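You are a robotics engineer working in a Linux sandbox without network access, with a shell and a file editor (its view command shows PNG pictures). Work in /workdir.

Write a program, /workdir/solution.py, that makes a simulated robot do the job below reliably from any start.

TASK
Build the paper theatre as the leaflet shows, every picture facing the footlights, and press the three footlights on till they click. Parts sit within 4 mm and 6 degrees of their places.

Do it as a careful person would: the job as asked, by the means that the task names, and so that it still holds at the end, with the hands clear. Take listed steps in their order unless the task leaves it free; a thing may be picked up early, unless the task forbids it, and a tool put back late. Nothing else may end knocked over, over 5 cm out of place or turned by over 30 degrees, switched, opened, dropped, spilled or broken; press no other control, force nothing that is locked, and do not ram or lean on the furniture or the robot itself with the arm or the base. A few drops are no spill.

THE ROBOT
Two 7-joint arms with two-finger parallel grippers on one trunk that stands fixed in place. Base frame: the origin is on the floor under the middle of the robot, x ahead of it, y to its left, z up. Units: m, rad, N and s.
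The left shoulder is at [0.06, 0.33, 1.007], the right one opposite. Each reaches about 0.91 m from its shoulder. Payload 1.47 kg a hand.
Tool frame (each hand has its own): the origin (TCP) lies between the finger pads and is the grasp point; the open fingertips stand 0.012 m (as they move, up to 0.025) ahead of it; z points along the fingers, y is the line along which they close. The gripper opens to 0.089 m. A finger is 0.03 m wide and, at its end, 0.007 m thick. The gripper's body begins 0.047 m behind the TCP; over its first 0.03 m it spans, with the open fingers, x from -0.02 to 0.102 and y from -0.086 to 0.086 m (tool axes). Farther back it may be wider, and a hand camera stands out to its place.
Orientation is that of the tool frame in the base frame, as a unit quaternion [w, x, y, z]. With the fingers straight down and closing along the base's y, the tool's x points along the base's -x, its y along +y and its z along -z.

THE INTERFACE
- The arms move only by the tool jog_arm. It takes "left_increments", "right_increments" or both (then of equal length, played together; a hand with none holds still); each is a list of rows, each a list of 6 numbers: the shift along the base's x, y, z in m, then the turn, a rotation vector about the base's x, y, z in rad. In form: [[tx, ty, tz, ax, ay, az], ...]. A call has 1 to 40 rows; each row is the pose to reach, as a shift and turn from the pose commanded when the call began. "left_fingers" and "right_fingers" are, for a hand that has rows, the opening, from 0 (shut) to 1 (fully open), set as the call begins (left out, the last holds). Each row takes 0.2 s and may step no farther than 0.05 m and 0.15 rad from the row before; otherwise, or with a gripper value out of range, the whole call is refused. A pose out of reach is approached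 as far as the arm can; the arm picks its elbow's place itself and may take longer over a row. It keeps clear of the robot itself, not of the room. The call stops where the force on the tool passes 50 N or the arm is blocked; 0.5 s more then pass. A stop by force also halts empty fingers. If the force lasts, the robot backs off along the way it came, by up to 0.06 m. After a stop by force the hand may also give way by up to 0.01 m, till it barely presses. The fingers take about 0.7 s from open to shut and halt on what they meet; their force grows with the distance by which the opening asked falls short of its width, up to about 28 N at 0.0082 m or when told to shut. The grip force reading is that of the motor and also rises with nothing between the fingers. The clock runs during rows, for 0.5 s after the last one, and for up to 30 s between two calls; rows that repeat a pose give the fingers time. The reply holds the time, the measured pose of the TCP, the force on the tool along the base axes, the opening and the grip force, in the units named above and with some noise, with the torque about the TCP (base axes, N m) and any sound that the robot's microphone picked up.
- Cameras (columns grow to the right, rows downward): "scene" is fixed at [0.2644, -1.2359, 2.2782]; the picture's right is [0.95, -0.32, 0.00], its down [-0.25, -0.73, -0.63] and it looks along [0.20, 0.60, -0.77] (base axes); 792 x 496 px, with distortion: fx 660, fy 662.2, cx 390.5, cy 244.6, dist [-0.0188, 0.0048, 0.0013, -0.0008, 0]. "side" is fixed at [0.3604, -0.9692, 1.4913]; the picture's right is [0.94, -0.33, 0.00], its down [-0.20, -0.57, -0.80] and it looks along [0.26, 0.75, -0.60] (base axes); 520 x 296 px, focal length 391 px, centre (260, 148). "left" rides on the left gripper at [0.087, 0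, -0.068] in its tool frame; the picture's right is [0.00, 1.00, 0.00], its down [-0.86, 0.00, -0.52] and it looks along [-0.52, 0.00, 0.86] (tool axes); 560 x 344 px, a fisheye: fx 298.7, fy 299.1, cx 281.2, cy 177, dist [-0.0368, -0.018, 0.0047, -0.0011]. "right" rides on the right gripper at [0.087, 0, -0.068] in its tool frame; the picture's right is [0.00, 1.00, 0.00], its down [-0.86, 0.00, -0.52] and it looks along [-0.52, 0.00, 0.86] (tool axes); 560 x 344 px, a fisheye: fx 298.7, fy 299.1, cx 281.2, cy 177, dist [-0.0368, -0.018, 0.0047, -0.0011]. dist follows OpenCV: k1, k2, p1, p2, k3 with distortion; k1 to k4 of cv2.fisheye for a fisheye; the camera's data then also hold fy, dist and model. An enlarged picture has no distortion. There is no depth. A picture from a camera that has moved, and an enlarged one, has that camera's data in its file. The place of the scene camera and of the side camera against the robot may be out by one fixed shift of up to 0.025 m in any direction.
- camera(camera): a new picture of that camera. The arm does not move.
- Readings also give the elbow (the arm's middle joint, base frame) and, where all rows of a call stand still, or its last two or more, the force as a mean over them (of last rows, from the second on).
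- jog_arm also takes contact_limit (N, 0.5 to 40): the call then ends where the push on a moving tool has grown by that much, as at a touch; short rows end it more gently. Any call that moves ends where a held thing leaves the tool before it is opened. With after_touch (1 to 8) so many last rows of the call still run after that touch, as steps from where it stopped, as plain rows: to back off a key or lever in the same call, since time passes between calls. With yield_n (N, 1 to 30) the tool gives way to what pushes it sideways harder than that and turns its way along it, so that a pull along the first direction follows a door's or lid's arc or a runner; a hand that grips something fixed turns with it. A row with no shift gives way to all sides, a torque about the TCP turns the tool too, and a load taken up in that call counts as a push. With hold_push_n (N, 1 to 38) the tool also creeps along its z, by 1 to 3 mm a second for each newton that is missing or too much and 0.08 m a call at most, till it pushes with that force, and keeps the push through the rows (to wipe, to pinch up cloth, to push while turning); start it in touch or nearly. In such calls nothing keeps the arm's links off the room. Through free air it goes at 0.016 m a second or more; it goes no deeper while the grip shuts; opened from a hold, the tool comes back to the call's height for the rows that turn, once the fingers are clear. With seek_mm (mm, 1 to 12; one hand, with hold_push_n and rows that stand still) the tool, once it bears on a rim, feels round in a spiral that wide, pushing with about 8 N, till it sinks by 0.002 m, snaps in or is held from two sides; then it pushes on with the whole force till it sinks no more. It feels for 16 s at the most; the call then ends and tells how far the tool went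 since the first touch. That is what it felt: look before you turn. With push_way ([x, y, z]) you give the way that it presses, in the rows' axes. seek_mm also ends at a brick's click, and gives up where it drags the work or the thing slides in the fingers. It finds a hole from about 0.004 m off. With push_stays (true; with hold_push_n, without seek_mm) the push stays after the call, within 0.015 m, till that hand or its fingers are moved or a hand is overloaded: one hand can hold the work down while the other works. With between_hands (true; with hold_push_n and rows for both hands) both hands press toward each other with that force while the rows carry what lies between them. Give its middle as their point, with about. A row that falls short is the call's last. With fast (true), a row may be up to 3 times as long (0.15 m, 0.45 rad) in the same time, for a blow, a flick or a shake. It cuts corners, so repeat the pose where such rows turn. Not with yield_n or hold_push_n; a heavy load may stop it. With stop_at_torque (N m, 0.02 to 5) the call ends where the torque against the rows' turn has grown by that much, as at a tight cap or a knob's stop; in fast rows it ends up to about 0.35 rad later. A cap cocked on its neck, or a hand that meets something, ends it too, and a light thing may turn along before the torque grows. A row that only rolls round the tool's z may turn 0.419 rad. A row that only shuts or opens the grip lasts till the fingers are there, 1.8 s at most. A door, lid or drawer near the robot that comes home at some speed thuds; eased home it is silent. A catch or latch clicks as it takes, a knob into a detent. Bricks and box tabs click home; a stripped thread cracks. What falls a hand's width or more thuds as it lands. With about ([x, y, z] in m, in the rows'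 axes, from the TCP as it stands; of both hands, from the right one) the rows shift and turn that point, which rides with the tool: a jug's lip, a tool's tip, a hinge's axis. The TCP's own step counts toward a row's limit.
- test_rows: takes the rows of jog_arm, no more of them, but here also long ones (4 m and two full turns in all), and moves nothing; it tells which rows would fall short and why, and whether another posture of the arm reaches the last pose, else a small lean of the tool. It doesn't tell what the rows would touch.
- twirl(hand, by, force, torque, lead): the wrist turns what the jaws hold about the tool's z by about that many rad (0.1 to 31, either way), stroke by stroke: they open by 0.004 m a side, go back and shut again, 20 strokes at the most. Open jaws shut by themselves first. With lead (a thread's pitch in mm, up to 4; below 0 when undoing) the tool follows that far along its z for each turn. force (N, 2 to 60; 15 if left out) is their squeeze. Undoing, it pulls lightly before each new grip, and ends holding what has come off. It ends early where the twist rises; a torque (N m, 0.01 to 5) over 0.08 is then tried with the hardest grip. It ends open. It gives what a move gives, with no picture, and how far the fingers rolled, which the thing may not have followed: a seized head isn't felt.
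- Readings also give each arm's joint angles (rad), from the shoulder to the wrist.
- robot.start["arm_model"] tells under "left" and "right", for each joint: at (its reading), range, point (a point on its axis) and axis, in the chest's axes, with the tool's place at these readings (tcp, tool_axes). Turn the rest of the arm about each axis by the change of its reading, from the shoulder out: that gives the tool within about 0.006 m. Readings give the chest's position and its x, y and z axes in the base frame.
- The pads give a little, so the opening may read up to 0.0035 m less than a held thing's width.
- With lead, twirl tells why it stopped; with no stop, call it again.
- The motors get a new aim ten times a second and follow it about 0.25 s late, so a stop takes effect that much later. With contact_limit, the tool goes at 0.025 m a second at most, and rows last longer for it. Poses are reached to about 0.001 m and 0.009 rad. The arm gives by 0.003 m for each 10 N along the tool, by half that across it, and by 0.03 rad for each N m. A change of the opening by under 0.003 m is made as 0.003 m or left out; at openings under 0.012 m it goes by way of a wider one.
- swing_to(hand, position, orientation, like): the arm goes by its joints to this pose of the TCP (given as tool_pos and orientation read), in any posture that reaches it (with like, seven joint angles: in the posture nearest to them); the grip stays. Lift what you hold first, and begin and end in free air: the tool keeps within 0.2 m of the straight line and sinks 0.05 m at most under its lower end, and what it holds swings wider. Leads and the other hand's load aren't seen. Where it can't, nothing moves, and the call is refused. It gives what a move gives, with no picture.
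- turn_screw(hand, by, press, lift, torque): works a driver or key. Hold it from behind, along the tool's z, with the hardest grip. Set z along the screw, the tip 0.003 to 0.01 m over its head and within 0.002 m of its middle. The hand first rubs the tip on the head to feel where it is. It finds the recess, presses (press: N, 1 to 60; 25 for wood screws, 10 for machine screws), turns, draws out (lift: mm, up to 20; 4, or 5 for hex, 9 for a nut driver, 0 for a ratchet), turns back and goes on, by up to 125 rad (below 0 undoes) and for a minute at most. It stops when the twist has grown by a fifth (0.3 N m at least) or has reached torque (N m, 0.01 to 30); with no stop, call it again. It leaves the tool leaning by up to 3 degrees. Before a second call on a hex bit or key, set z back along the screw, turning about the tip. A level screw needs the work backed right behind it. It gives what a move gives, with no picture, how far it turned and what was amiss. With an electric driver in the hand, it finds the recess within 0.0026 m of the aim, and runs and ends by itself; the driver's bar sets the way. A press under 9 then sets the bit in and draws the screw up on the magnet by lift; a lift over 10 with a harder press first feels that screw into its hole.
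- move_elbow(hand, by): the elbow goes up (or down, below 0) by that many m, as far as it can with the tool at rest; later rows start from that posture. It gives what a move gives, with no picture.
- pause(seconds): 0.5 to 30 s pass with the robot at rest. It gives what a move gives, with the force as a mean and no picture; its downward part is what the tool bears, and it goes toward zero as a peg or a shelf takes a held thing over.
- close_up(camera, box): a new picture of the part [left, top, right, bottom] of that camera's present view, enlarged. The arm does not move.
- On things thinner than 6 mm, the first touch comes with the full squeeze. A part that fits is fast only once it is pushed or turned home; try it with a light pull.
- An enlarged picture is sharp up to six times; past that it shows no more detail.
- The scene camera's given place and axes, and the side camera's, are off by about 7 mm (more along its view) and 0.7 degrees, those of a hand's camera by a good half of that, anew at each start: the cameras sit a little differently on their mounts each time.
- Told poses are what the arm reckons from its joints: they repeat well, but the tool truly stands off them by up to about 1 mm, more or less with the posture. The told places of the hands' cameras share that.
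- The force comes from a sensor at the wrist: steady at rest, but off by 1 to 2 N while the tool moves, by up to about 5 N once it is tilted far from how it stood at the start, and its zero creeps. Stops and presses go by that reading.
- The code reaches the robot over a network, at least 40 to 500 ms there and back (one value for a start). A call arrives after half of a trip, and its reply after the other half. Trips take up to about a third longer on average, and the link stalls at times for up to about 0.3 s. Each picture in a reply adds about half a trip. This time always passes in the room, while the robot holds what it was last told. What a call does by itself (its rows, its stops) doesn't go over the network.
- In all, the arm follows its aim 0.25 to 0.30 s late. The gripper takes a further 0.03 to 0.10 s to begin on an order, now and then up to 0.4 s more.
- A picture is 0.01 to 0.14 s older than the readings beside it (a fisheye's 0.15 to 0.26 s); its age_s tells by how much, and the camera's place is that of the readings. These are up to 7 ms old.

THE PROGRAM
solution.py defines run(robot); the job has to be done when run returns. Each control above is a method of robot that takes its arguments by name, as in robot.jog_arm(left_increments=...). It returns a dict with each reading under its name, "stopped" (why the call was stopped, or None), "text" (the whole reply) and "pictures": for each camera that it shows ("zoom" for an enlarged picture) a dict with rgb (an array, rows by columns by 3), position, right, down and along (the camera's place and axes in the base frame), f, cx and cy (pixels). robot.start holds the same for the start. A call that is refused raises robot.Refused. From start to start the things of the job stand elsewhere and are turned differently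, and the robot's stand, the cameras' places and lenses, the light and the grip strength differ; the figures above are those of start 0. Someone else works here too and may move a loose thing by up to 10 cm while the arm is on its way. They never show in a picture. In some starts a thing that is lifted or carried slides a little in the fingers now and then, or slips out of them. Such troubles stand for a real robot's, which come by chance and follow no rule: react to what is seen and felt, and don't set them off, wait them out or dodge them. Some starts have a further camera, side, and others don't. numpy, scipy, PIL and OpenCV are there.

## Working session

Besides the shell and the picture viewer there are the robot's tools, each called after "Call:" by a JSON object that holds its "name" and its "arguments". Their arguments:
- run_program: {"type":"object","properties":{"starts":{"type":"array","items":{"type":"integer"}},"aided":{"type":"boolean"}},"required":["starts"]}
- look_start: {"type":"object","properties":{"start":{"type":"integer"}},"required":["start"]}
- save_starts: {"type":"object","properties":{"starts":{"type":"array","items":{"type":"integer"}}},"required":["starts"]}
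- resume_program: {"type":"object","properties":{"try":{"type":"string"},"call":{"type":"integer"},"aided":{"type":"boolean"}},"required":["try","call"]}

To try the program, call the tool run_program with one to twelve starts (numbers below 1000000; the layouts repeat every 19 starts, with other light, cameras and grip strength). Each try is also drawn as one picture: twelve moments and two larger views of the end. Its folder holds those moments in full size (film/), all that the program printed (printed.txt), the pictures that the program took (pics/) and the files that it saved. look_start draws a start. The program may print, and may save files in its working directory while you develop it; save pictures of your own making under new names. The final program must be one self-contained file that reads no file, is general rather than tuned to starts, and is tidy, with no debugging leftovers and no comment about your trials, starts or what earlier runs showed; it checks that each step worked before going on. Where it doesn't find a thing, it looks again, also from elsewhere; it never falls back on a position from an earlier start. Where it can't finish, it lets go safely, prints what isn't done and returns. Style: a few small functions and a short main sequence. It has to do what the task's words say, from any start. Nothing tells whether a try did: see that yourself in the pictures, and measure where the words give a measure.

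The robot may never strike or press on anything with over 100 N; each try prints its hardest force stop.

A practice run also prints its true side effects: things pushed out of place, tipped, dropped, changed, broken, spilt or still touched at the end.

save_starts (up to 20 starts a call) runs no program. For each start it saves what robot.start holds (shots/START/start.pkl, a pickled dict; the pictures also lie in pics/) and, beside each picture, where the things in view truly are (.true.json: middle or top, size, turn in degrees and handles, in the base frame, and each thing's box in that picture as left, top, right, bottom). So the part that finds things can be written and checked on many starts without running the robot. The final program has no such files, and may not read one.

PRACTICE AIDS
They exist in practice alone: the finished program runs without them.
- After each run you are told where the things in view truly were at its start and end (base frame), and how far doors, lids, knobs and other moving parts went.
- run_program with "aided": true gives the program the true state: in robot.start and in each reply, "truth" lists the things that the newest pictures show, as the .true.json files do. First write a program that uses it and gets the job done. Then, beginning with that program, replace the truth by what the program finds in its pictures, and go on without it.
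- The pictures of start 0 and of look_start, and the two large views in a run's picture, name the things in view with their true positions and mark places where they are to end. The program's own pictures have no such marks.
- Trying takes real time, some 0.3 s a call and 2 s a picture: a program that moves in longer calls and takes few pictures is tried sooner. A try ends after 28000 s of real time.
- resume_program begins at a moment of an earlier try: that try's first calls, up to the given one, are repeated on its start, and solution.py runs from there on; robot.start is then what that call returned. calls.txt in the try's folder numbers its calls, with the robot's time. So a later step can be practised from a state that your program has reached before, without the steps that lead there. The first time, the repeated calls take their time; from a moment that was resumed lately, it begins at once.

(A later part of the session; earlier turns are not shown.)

View /workdir/v/a.png

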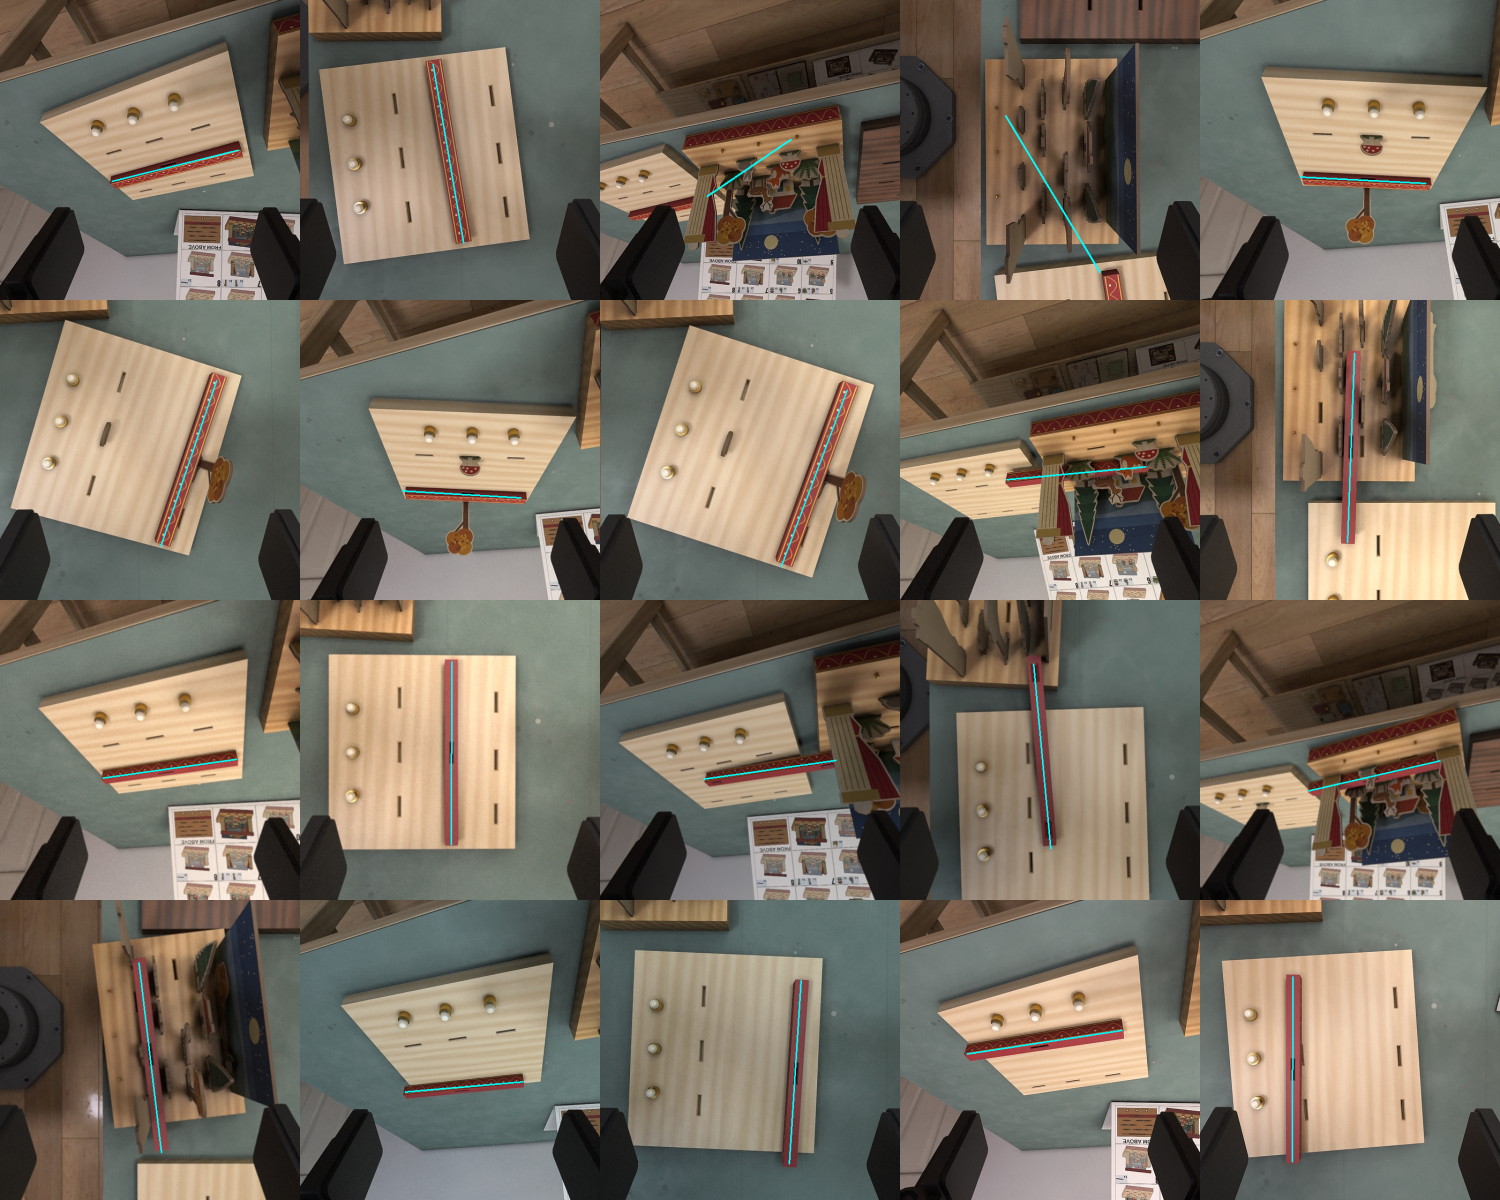

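```bash
cd /workdir && cat q9.py && cat q8.py && cat src/35_seek.py
```

```text
from cases import *
import sys,time
C=[(62,229,602,125),(62,229,602,137),(52,10,816,194),(52,10,816,200),(34,15,723,162),(53,12,537,130),(54,7,1017,269),(52,5,858,203),(62,258,355,83),(54,13,612,134)]
def red_line(self,near):
    grid = near + np.mgrid[-200:200:4, -200:200:4, -26:90:4].reshape(3, 100, -1).T
    redness = [np.where(view.at(grid)[1], np.log(view.view.colours(grid) + 20) @ (1, -1.3, 0.3), np.nan) for view in self.views]
    redness = np.nan_to_num(redness, nan=0.3).clip(0,0.5).mean(0)
    points = grid.reshape(-1,3)[np.argsort(-redness.ravel())[:1200]]
    along, middle = cv2.fitLine(np.float32(points), cv2.DIST_L1, 0, 0.01, 0.01).reshape(2, 3)
    place=pose(*middle,*turn_between((1,0,0),along))
    x,y,z=apply(inv(place),points).T
    ends=np.percentile(x[np.hypot(y,z)<18],(2,98))
    print('   ',np.sort(redness.ravel())[[-1200,-1]].round(2),(np.hypot(y,z)<18).mean(),np.ptp(ends).round())
    return place@pose(ends.mean(),0,-10)
ims=[]
for c in C:
    run,start,ck,n=c
    job=job_at(run,start,ck); views=[V(run,start,k) for k in range(n,n+6)]
    part=job.parts[14]; cam=views[4].camera; near=cam[:3,3]+cam[:3,2]*370; near[2]=770
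    others=job.others(part); t=time.time()
    p=red_line(Search(part,views,others),near)
    print(c,apply(p,(0,0,10)).round(),p[:3,0].round(2),round(time.time()-t),flush=True)
    for k in (0,4):
        im=views[k].picture['rgb'].copy(); a,b=views[k].pixels(apply(p,[(-114,0,10),(114,0,10)])).astype(int).tolist(); cv2.line(im,a,b,(0,255,255),2); ims.append(cv2.resize(im,(300,300),interpolation=cv2.INTER_AREA))
save('v/a.png',tile(ims,5))
from cases import *
import sys,time
from multiprocessing import Pool
cv2.setNumThreads(1)
C=[(62,229,602,125),(62,229,602,131),(52,10,816,194),(52,10,816,200),(34,15,723,162),(46,40,384,86),(53,12,537,130),(54,7,1017,269),(52,5,858,203),(62,258,355,83)]
def one(c):
    run,start,ck,n=c
    try: job=job_at(run,start,ck); views=[V(run,start,k) for k in range(n,n+6)]
    except Exception as e: print(c,'none'); return []
    part=job.parts[14]; cam=views[4].camera; near=cam[:3,3]+cam[:3,2]*370; near[2]=770
    others=job.others(part); t=time.time()
    s,p=Search(part,views,others).around(near,partial(job.possible,part,KDTree(others)))
    print(c,round(s,2),np.round(six(p)),round(time.time()-t),flush=True)
    return [draw(views[k],part,p,310,150) for k in (0,)]
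save('v/a.png',tile(sum(Pool(2).map(one,C,1),[]),5))
# --------------------------------------------------------------------- seeing a part that lies anyhow

CELL = 2  # the step at which a part's sides are compared with pictures


def soften(rgb):
    """A picture's features and the strength of its edges, blurred so that a near miss still counts."""
    rise = np.hypot(*np.gradient(np.log(rgb + 20), axis=(0, 1))).max(2)
    return cv2.GaussianBlur(np.dstack([features(rgb), rise ** 2 / (rise ** 2 + 0.04 ** 2)]), (0, 0), 1.6)


class SoftView:
    """A softened view that knows how far off the other parts are, which may hide the one sought."""

    def __init__(self, view, others):
        self.view, self.eye, self.soft = view, view.camera[:3, 3], soften(view.rgb)
        self.depth = np.full(view.rgb.shape[:2], 1e4, np.float32)
        pixels = view.pixels(others).round().astype(int)[:, ::-1].clip(0, np.subtract(self.depth.shape, 1))
        np.minimum.at(self.depth, tuple(pixels.T), norm(others - self.eye, axis=1))
        self.depth = cv2.morphologyEx(self.depth, cv2.MORPH_OPEN, np.ones((9, 9)))

    def at(self, points):
        """What is seen toward each point of a grid, and whether the point itself is in sight."""
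        pixels = self.view.pixels(points).astype(np.float32)
        seen = cv2.remap(self.soft, pixels, None, cv2.INTER_LINEAR, borderMode=cv2.BORDER_REPLICATE)
        return seen, cv2.remap(self.depth, pixels, None, cv2.INTER_NEAREST) > norm(points - self.eye, axis=2)


class Side:
    """One side of a part, as it would look in a softened picture. A printed side is told by its
    print; a blank one by its outline and its even colour."""

    def __init__(self, shapes, plane):
        self.blank = len({colour for colour, _ in shapes} - {"slot"}) == 1
        self.weights = np.float32((0, 0, 0.5, 1) if self.blank else (1.5, 1.5, 1, 0.3))
        sprite = Sprite(shapes, CELL / 4, plane, border=2.5)
        self.frame = plane @ pose(*(sprite.low + sprite.high) / 2)
        self.grid, inside = sprite.grid()[::4, ::4], np.uint8(sprite.mask)
        self.mask = (cv2.dilate(inside, np.ones((5, 5))) if self.blank else inside)[::4, ::4] > 0
        self.some = self.mask & (np.random.default_rng(0).random(self.mask.shape) < 1000 / self.mask.sum())
        self.core = cv2.erode(inside, np.ones((11, 11)))[::4, ::4][self.some] > 0
        if not self.blank:
            sprite.rgb[~sprite.mask] = COLOURS["grey"]
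        self.look = soften(cv2.GaussianBlur(sprite.rgb, (0, 0), 0.7))[::4, ::4]

    def likeness(self, view, places):
        """How much the view looks like this side at each of the places, and how well it sees it."""
        points = self.grid[self.some] @ places[:, :3, :3].swapaxes(1, 2) + places[:, None, :3, 3]
        seen, shown = view.at(points)
        look, share = self.look[self.some], np.float32(shown / (shown.sum(1, keepdims=True) + 1e-3))
        if self.blank:
            stains = norm((seen - look)[..., :2] - (0.02, -0.04), axis=2) * share
            off_colour = 0.08 + 3 * np.maximum(0, stains[:, self.core].sum(1) / self.core.mean() - 0.04)
        else:
            off_colour = np.maximum(0, norm((share[:, None] @ (seen - look))[:, 0, :2], axis=1) - 0.15)
        seen, look = ((each - share[:, None] @ each) * self.weights for each in (seen, look))
        products = seen * look, seen ** 2, look ** 2
        both, spread, own = ((share[:, None] @ each).sum((1, 2)) for each in products)
        eye = (inv(places @ self.frame) @ (*view.eye, 1))[:, :3]
        squarely = np.clip(eye[:, 2] / norm(eye, axis=1) - 0.2, 0, 0.5)
        return both / np.sqrt((spread + 0.01) * (own + 0.001)) - off_colour, squarely * shown.mean(1) ** 1.5

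    def sightings(self, view, near):
        """For each way that this side may be turned: its best score in the view, and the two places
        of the part that look like this from the camera. Their distance from it is left open."""
        size = 160
        screen = pose(*near, *turn_between((0, 0, 1), view.eye - near))
        y, x = CELL * (np.mgrid[:size, :size] - size // 2)
        spots = apply(screen, np.dstack([x, y, 0 * x]))
        seen = np.moveaxis(view.at(spots)[0] * self.weights, 2, 0)
        seen = rfft2([*seen, (seen ** 2).sum(0)])
        tilts = [(0, 0), *[(a, 38) for a in range(0, 180, 45)], *[(a, 58) for a in range(0, 180, 30)]]
        for axis, tilt in tilts:
            for spin in np.arange(0, 360, 420 / max(self.mask.shape)):
                pair = [pose(rz=axis) @ pose(rx=angle) @ pose(rz=spin) for angle in (tilt, -tilt)]
                corner = apply(pair[0] @ inv(self.frame), self.grid[0, 0])[:2]
                warp = np.c_[pair[0][:2, :2], corner / CELL + size // 2], (size, size)
                mask = cv2.warpAffine(np.float32(self.mask), *warp).round()
                look = cv2.warpAffine(self.look * self.weights, *warp)
                look = np.moveaxis(look - look[mask > 0].mean(0), 2, 0) * mask
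                *sums, squares = irfft2(seen * rfft2(mask).conj())
                spread = np.sqrt(squares - np.square(sums).sum(0) / mask.sum() + 0.01 * mask.sum())
                scores = irfft2((seen[:4] * rfft2(look).conj()).sum(0)) / spread / norm(look)
                _, score, _, at = cv2.minMaxLoc(fftshift(scores))
                there = turned(screen, view.eye, turn_between(near - view.eye, spots[at[::-1]] - view.eye))
                yield score, there[:3, 3], [there @ turn @ inv(self.frame) for turn in pair]


class Search:
    """Finds the whole pose of a part from several views of it."""

    def __init__(self, part, views, others):
        self.part, self.views = part, [SoftView(view, others) for view in views]
        self.sides = [Side(*side) for side in part.sides()]
        self.random = np.random.default_rng(0)

    def scores(self, places):
        total, weights = np.zeros(len(places)), 0.12
        for view in self.views:
            for side in self.sides:
                if (inv(places @ side.frame) @ (*view.eye, 1))[:, 2].max() > 30:
                    score, weight = side.likeness(view, places)
                    total, weights = total + score * weight, weights + weight
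        return total / weights

    def best(self, places):
        return places[self.scores(np.array(places)).argmax()]

    def refine(self, place, rounds, frame=None, spread=(2, 2, 2, 6, 6, 6)):
        """The best score and place nearby, by drawing ever closer round the best of random tries.
        They spread along and about the axes of a frame, given in the part's own."""
        frame = pose(*self.part.middle) if frame is None else frame
        mean, scatter = np.zeros(6), np.diag(np.square(spread))
        for _ in range(rounds):
            steps = np.vstack([mean, self.random.multivariate_normal(mean, scatter, 35)])
            places = place @ frame @ poses(steps) @ inv(frame)
            scores = self.scores(places)
            best = np.argsort(-scores)[:7]
            scatter = 0.6 * scatter + 0.4 * (steps[best] - mean).T @ (steps[best] - mean) / len(best)
            mean = steps[best].mean(0)
        return scores[best[0]], places[best[0]]

    def guesses(self, view, near):
        """Rough places from one view, each at the distance that suits all views best."""
        for side in self.sides[:2]:
            spots = []
            for _, spot, pair in sorted(side.sightings(view, near), key=lambda each: -each[0]):
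                if len(spots) < 8 and sum(norm(spot - other) < 20 for other in spots) < 2:
                    spots.append(spot)
                    ray = spot - view.eye
                    shifts = [ray * (near[2] + z - spot[2]) / ray[2] for z in range(-32, 80, 2)]
                    for place in pair:
                        yield self.best([pose(*shift) @ place for shift in shifts])

    def around(self, near, possible):
        """The best score and place near a point, of those places that are possible."""
        def best_of(places, rounds, count):
            found = [self.refine(place, rounds) for place in places]
            found.sort(key=lambda each: -each[0] - possible(each[1]))
            return [place for _, place in found[:count]]

        places = [place for view in self.views for place in self.guesses(view, near)]
        places = best_of(best_of(places, 4, 20), 8, 3)
        places = best_of([place @ twin for place in places for twin in self.part.twins], 5, 3)
        place, = best_of(3 * places, 14, 1)
        return self.scores(place[None])[0] * possible(place), place
```

```bash
cd /workdir && ls src && wc -l src/* && cat mk.sh && cat src/10_head.py src/20_art.py | cut -c1-160
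```

```text
10_head.py
20_art.py
30_see.py
35_seek.py
40_hand.py
45_grips.py
50_job.py
60_cards.py
70_recover.py
80_main.py
90_debug.py
vis0.py
   83 src/10_head.py
  250 src/20_art.py
  133 src/30_see.py
  148 src/35_seek.py
  213 src/40_hand.py
  107 src/45_grips.py
  183 src/50_job.py
  244 src/60_cards.py
  282 src/70_recover.py
   64 src/80_main.py
   83 src/90_debug.py
   60 src/vis0.py
 1850 total
#!/bin/bash
# mk.sh [job file] : development build; "mk.sh final" leaves out the hooks
cd /workdir
if [ "$1" = final ]; then cat src/[1-8][0-9]_*.py | grep -v '^ *log(' | python3 -c "import sys;print(sys.stdin.read().rstrip())" > solution.py
else cat src/[1-8][0-9]_*.py $1 src/90_debug.py > solution.py; fi
python3 -m py_compile solution.py && wc -l solution.py
"""Build the paper theatre as its leaflet shows.

The hand cameras are calibrated on the stage, the racks are drawn within reach and the stage is
turned to face the robot. Then the parts go in, in the leaflet's order: one hand carries a part by
its faces while the camera of the other measures how it hangs and checks that it is seated.

Lengths are in mm and angles in degrees. A pose is a 4 x 4 matrix. In the frame of every piece of
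the kit x points to the audience's right, y away from the audience and z up.
"""
from contextlib import suppress
from functools import cache, partial
from itertools import islice, product

import cv2
import numpy as np
from numpy.linalg import inv, norm
from scipy.fft import fftshift, irfft2, rfft2
from scipy.optimize import least_squares, linear_sum_assignment, linprog
from scipy.spatial import KDTree
from scipy.spatial.transform import Rotation


# ---------------------------------------------------------------------------------------- geometry

def pose(x=0.0, y=0.0, z=0.0, rx=0.0, ry=0.0, rz=0.0):
    matrix = np.eye(4)
    matrix[:3, :3] = Rotation.from_rotvec([rx, ry, rz], degrees=True).as_matrix()
    matrix[:3, 3] = x, y, z
    return matrix


def poses(numbers):
    """Many poses at once, from rows of six numbers."""
    matrices = np.tile(np.eye(4), (len(numbers), 1, 1))
    matrices[:, :3, :3] = Rotation.from_rotvec(numbers[:, 3:], degrees=True).as_matrix()
    matrices[:, :3, 3] = numbers[:, :3]
    return matrices


def six(matrix):
    """The six numbers from which pose() makes this matrix."""
    return np.r_[matrix[:3, 3], Rotation.from_matrix(matrix[:3, :3]).as_rotvec(degrees=True)]


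def apply(matrix, points):
    return np.asarray(points, float) @ matrix[:3, :3].T + matrix[:3, 3]


def unit(vector):
    return np.asarray(vector, float) / norm(vector)


def yaw(matrix):
    return np.degrees(np.arctan2(matrix[1, 0], matrix[0, 0]))


def apart(a, b, point=(0, 0, 0)):
    """How far two poses are from each other: the distance at a point of theirs, and the angle."""
    return norm(apply(a, point) - apply(b, point)), norm(six(inv(a) @ b)[3:])


def blend(a, b, share):
    return a @ pose(*six(inv(a) @ b) * share)


def turned(matrix, pivot, turn):
    """The pose after a turn (a rotation vector in the base frame) about a point."""
    return pose(*pivot, *turn) @ pose(*-np.asarray(pivot)) @ matrix


def turn_between(a, b):
    """The shortest turn that takes one direction into another."""
    return Rotation.align_vectors([b], [a])[0].as_rotvec(degrees=True)


def at_height(matrix, z):
    return pose(z=z - matrix[2, 3]) @ matrix


def box(x, y, z):
    return np.array([(a, b, c) for a in x for b in y for c in z], float)


# ----------------------------------------------------------------------------------------- the kit

LONG_SLOTS = [(0, 68), (0, 95)]  # the backdrop's, in the stage and in the rack
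FINGERTIP = 24.6  # how far the shut fingers reach beyond the tool's origin

COLOURS = dict(card=(172, 158, 132), leaf=(70, 92, 46), fir=(38, 68, 46), bark=(86, 54, 34),
               rust=(146, 78, 30), gold=(156, 118, 42), red=(126, 34, 36), blue=(56, 76, 104),
               grey=(116, 110, 106), night=(32, 42, 76), hill=(52, 72, 70), white=(215, 210, 200),
               table=(100, 125, 113), beech=(212, 160, 98), walnut=(104, 76, 66),
               birch=(226, 202, 160), slot=(50, 32, 18))

# Each picture is a list of "colour x,z x,z ..." shapes, painted in turn; the first is the outline.
# Two pairs are an ellipse (middle, radii). A "*" adds the mirror image of the points before it.
PICTURES = {
    "backdrop": """night 88,0 88,124 *; blue 88,0 88,84 *; hill 88,0 88,50 *; fir 88,0 88,33 *;
        card 19.5,98 12,12""",
    "pine": """card 20,0 17,9 22,16 19,26 20,33 17,43 18,49 14,64 11,77 1,114 *; bark 3,5 3,20 *;
        leaf 19,0 14,5 5,7 *; fir 3,18 21,17 13,33 19,33 12,49 17,49 10,63 13,63 8,76 10,76 0,112 *""",
    "oak": """card -20,0 21,0 19,6 1,11 -1,17 -1,52 13,71 22,74 27,84 22,107 12,112 -5,113 -16,109
        -20,99 -22,80 -20,71 -14,66 -13,14; bark -16,4 -12,17 -13,68 -3,68 -3,60 8,73 12,73 -3,53
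        -3,17 1,6; leaf 19,0 14,5 5,7 *; rust -6,80 15,13; gold -5,99 14,13; rust 13,85 13,12;
        rust 11,100 11,10""",
    "pillar": """card -16,0 16,0 16,20 13,25 17,41 15,53 24,82 31,123 7,123 7,130 4,132 -4,132 -7,130
        -7,123 -16,123; red 10,19 10,123 29,123 22,82 13,52 16,40; gold 15,0 15,18 *;
        gold 15,113 15,123 *""",
    "cottage": """card -23,0 23,0 23,25 29,30 19,48 19,58 10,58 7,53 -16,53 -29,30 -23,25;
        red 27,30 15,51 *; bark 11,51 17,48 17,57 11,57; blue 5,0 5,21 *; gold -14,17 4,5;
        gold 14,17 4,5""",
    "deer": """card -23,0 23,0 18,9 17,22 20,35 14,39 -5,40 -9,46 -4,58 -8,65 -22,65 -25,46 -18,37
        -16,9; leaf 22,0 16,5 5,7 *; rust 1,29 17,8; rust -15,32 -16,45 -10,47 -6,35; rust -16,47 7,4;
        rust -13,4 -11,24 -4,24 -4,4 -7,4 -8,22 -10,4; rust 7,4 7,24 14,24 16,4 13,4 11,22 10,4""",
    "fern": """card 21,0 18,8 23,25 15,33 1,35 *; leaf 19,0 10,7 17,13 22,25 19,25 8,14 13,31 10,32
        3,16 2,33 *""",
    "fox": """card -20,0 20,0 14,9 14,24 20,29 12,35 10,42 -1,42 -4,30 -9,26 -16,30 -19,24 -16,8;
        leaf 18,0 14,5 5,7 *; rust 2,14 9,12; rust -10,14 7,10; rust -1,25 0,41 4,35 8,41 10,34 19,29
        8,25; card 6,18 3,7; card -14,24 3,3""",
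    "toadstool": """card 16,0 12,9 15,18 14,25 8,31 1,33 *; leaf 15,0 11,5 4,7 *; card 3,2 3,18 *;
        red 14,18 12,25 7,30 1,32 *""",
    "hare": """card -17,0 17,0 15,15 8,21 2,24 1,40 -10,40 -12,28 -15,21 -12,12; leaf 15,0 11,5 4,7 *;
        grey 3,11 10,8; grey -7,20 6,5; grey -7,31 2,7; grey -2,31 2,7""",
    "crest": """gold 43,0 38,8 26,14 16,17 13,24 8,29 1,31 *; red 0,15 10,10;
        card 0,11 4,9 3,14 7,17 2,18 0,22 *""",
    "footlight": "birch 0,0 10,10; gold 0,0 7.5,7.5; white 0,0.3 5.7,5.7",
    "pin": "birch 0,0 3.4,3.4; gold 0,0 1.9,2",
}


class Sprite:
    """A flat picture of a thing, to be sought in the cameras' pictures."""

    def __init__(self, shapes, cell, plane, weights=(1, 1, 1), border=0):
        self.cell, self.plane, self.weights = cell, plane, np.float32(weights)
        corners = np.vstack([points for _, points in shapes])
        self.low, self.high = corners.min(0) - border, corners.max(0) + border
        self.size = np.ceil((self.high - self.low) / cell).astype(int)
        canvas = np.full((*4 * self.size[::-1], 4), (*COLOURS["slot"], 0), np.uint8)
        for colour, points in shapes:
            pixels = np.round(((points - self.low) * 4 / cell - 0.5) * 16).astype(np.int32)
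            cv2.fillPoly(canvas, [pixels], COLOURS[colour] + (255,), shift=4)
        small = cv2.resize(canvas, tuple(self.size), interpolation=cv2.INTER_AREA)
        self.rgb, self.mask = small[..., :3].astype(np.float32), small[..., 3] == 255

    def grid(self, margin=0):
        """The middles of the cells in the thing's frame, with so many more cells all round."""
        x, y = np.meshgrid(*[np.arange(-margin, n + margin) + 0.5 for n in self.size])
        return apply(self.plane, self.cell * np.dstack([x, y, 0 * x]) + (*self.low, 0))


def shapes_of(text, mirrored=False):
    shapes = []
    for shape in text.split(";"):
        colour, *words = shape.split()
        points = np.array([word.split(",") for word in words if word != "*"], float)
        if words[-1] == "*":
            points = np.vstack([points, points[::-1] * (-1, 1)])
        elif len(points) == 2:
            angles = np.radians(np.arange(0, 360, 15))
            points = points[0] + points[1] * np.c_[np.cos(angles), np.sin(angles)]
        shapes.append((colour, points * (-1 if mirrored else 1, 1)))
    return shapes


def rectangle(x, y, width, depth):
    return (x, y) + np.array([(-1, -1), (1, -1), (1, 1), (-1, 1)]) * (width / 2, depth / 2)


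def edges_of(corners, z, spacing=4):
    """Points along a level outline, each followed by the direction to the left of the outline."""
    rows = []
    for a, b in zip(corners, np.roll(corners, -1, 0)):
        count = int(norm(b - a) / spacing) + 1
        x, y = unit(b - a)
        rows += [(*a + (b - a) * (i + 0.5) / count, z, -y, x, 0) for i in range(count)]
    return np.array(rows)


class Board:
    """A block with slots; its frame lies in the middle of its top."""

    def __init__(self, name, colour, size, slots, full=False, tint=(1, -0.5, 0), ground="table"):
        self.name, self.size, self.slots = name, np.array(size), slots
        self.tint = tint  # the mix of red, green and blue in which its top stands out
        self.corners = np.c_[rectangle(0, 0, *size), np.zeros(4)]
        self.holes = {slot: rectangle(*slot, 90.8 if slot in LONG_SLOTS else 24.8, 3.4)
                      for slot in slots if not full}
        border = 44 if ground == "table" else 16
        shapes = [(ground, rectangle(0, 0, *self.size + border)), (colour, rectangle(0, 0, *size))]
        self.sprite = Sprite(shapes + [("slot", hole) for hole in self.holes.values()], 3, pose())
        self.outline = edges_of(self.corners[:, :2], 0)
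        if full:  # the tall cards hide its back
            self.sprite.mask &= self.sprite.grid()[..., 1] < 70
            self.outline = self.outline[self.outline[:, 1] < 110]
        self.place = None

    def edges(self):
        return np.vstack([self.outline, *[edges_of(hole[::-1], -1.2) for hole in self.holes.values()]])


class Part:
    """A piece to be put in. It stands at its spot on a board: first its rack, at last the stage."""
    board = spot = home = holder = None
    tried = ()  # the grips by which it was taken up after it had been lost

    @property
    def place(self):
        return self.board.place @ self.spot

    def lay(self, place):
        """Note that it is at this place, and in no hand."""
        self.spot, self.holder = inv(self.board.place) @ place, None

    def well_held(self):
        """Whether it is in its own hand, by about its own grip."""
        return self.holder.name == self.hand and max(apart(self.holder.grip, self.grip)) < 8

    def is_solid(self, width):
        """Whether it bears a hard grip where it is this wide: on its faces, not from edge to edge."""
        return width < self.width + 5


class Card(Part):
    """A cut-out; its frame lies where its tab begins."""
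    width, depth, tab = 3, 14, 12  # its thickness, how far it goes in, and half its tab's length
    period = 0  # the length after which its print repeats
    twins = [pose()]  # the poses in which it looks about the same
    sure = 0.56  # the score at which a search for it ends
    sway = pose()  # how far leaning pillars have taken its seat out of place

    def __init__(self, name, hand, slot, fingertip, lean, pitch=0.0):
        self.name, self.hand, self.slot = name, hand, slot
        self.sprite = sprite = Sprite(self.shapes(), 0.5, pose(y=-self.width / 2, rx=90))
        self.height, self.tip = sprite.high[1], fingertip[1]
        self.grip = pose(fingertip[0], 0, self.tip, ry=lean) @ from_above(hand)
        self.tilt = pose(z=-2, rx=pitch) @ pose(z=2)  # how it is held as it goes in
        self.drop = max(0, 12 - 23 / max(pitch, 1))  # how far a pitched card slides by itself
        inside = sprite.grid()[::8, ::8][sprite.mask[::8, ::8]]
        front = np.vstack([inside, apply(sprite.plane, edges_of(self.shapes()[1][1], 0, 2)[:, :3]),
                           apply(sprite.plane, edges_of(self.shapes()[0][1], 0, 2)[:, :3])])
        self.points, self.middle = np.vstack([front, front * (1, -1, 1)]), inside.mean(0) * (1, 0, 1)

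    def shapes(self):
        text = f"card {self.tab - 2},-14 {self.tab},-12 {self.tab},0 *;" + PICTURES[self.name.split()[-1]]
        return shapes_of(text, self.name.startswith("right"))

    def sides(self):
        """The shapes that each side shows, and its plane."""
        blank = [("card", points * (-1, 1)) for _, points in self.shapes()]
        return [(self.shapes(), self.sprite.plane), (blank, pose(rz=180) @ self.sprite.plane)]


class Backdrop(Card):
    tab, sure = 45, 0.42


class Beam(Card):
    """The beam is carried like a card; its frame lies in its underside."""
    width, depth, period, sure, spot = 16, 9, 22.6, 0.32, pose(0, 35)
    twins = [pose(11.3 * k, 0, 10, rx=roll) @ pose(ry=flip) @ pose(z=-10)
             for k, roll, flip in product(range(-2, 3), range(0, 360, 90), (0, 180))]

    def shapes(self):
        x = np.linspace(-113, 113, 161)
        swags = np.c_[x, 15.3 - 9.9 * np.abs(np.sin(np.pi * x / self.period))]
        dots = "".join(f"; card {self.period * (k + 0.5)},13.5 1.5,1.5" for k in range(-5, 5))
        bands = "red 114,0 114,20 *; gold 113,1.4 113,2.9 *; gold 113,17.1 113,18.6 *"
        return shapes_of(bands + dots) + [("gold", np.vstack([swags + (0, 0.6), swags[::-1] - (0, 0.6)]))]

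    def sides(self):
        top = shapes_of("red 114,-8 114,8 *") + [("slot", rectangle(0, 0, 24.8, 3.4))]
        bottom = top[:1] + [("slot", rectangle(x, 0, 16, 4)) for x in (-94, 94)]
        return [(self.shapes(), self.sprite.plane), (top, pose(z=20)), (bottom, pose(rx=180)),
                (self.shapes()[:1], pose(rz=180) @ self.sprite.plane)]


def from_above(hand):
    """The tool with its shut fingertips at the origin, closing along y, its camera inward."""
    return pose(z=FINGERTIP) @ (pose(rx=180) if hand == "left" else pose(ry=180))


class Footlight(Part):
    """It is held by the fingers' lower corners, from the front, so that the hand stays clear of the
    beam and its camera looks straight down on it."""
    hand, width, height, tip = "right", 15, 21, 8.7
    grip = pose(z=tip, rz=-90) @ pose(ry=52) @ pose(-10.5, 0, -4) @ from_above(hand)
    sprite = Sprite(shapes_of(PICTURES["footlight"]), 0.15, pose(z=10), weights=(0, 1, 0))
    pin = Sprite(shapes_of(PICTURES["pin"]), 0.1, pose(z=3), weights=(0, 1, 0))
    points, middle = box((-7, 0, 7), (-7, 0, 7), (3, 10, 19)), (0, 0, 10)

    def __init__(self, name, x):
        self.name, self.slot = name, (x, -68)
        self.spot = self.home = pose(x, -88)


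def unpack():
    """The stage, each hand's rack, the beam's top, and the parts in the leaflet's order."""
    stage = Board("stage", "beech", (230, 164), [
        (0, 68), (-60, 42), (-5, 42), (60, 42), (-72, 16), (26, 16), (72, 16), (-60, -10),
        (-14, -10), (60, -10), (-94, -36), (-38, -36), (30, -36), (94, -36)])
    racks = {
        "left": Board("dark rack", "walnut", (250, 240), [
            (0, 95), (-75, 35), (-5, 35), (75, 35), (-75, -30), (0, -30), (75, -30), (-75, -85),
            (30, -85)], full=True, tint=(1, -1.3, 0)),
        "right": Board("pale rack", "birch", (250, 240), [
            (-65, 95), (10, 95), (80, 95), (-70, -30), (0, -30), (70, -30)], full=True)}
    # Each grip leans so that the hand passes the card's neighbours in the rack and on the stage.
    parts = [Backdrop("backdrop", "left", (0, 68), (0, 108), -40, pitch=-0.7),
             Card("cottage", "right", (-5, 42), (4, 41), 0, pitch=15),
             Card("left pine", "left", (-60, 42), (0, 90), -20),
             Card("right pine", "right", (60, 42), (0, 90), -15),
             Card("deer", "left", (26, 16), (-10, 50), -20, pitch=4.5),
             Card("right oak", "left", (72, 16), (0, 98), -42),
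             Card("left oak", "right", (-72, 16), (0, 96), 0),
             Card("fox", "left", (-14, -10), (4, 29), -10),
             Card("left fern", "left", (-60, -10), (-8, 22), -47, pitch=3),
             Card("right fern", "right", (60, -10), (8, 22), 45, pitch=3),
             Card("toadstool", "right", (-38, -36), (0, 20), 15),
             Card("hare", "left", (30, -36), (-1, 26), -22),
             Card("left pillar", "left", (-94, -36), (3, 108), -20),
             Card("right pillar", "right", (94, -36), (-3, 108), 0),
             Beam("beam", "right", (0, -36, 123), (0, 5), 0),
             Card("crest", "left", (0, -36, 143), (0, 17), -30),
             Footlight("left footlight", -55),
             Footlight("middle footlight", 0),
             Footlight("right footlight", 55)]
    beam = Board("beam", "red", (228, 16), [(0, 0)], tint=(1, -1.3, 0), ground="birch")
    for part in parts:
        part.board = racks[part.hand]
    return stage, racks, beam, parts
```

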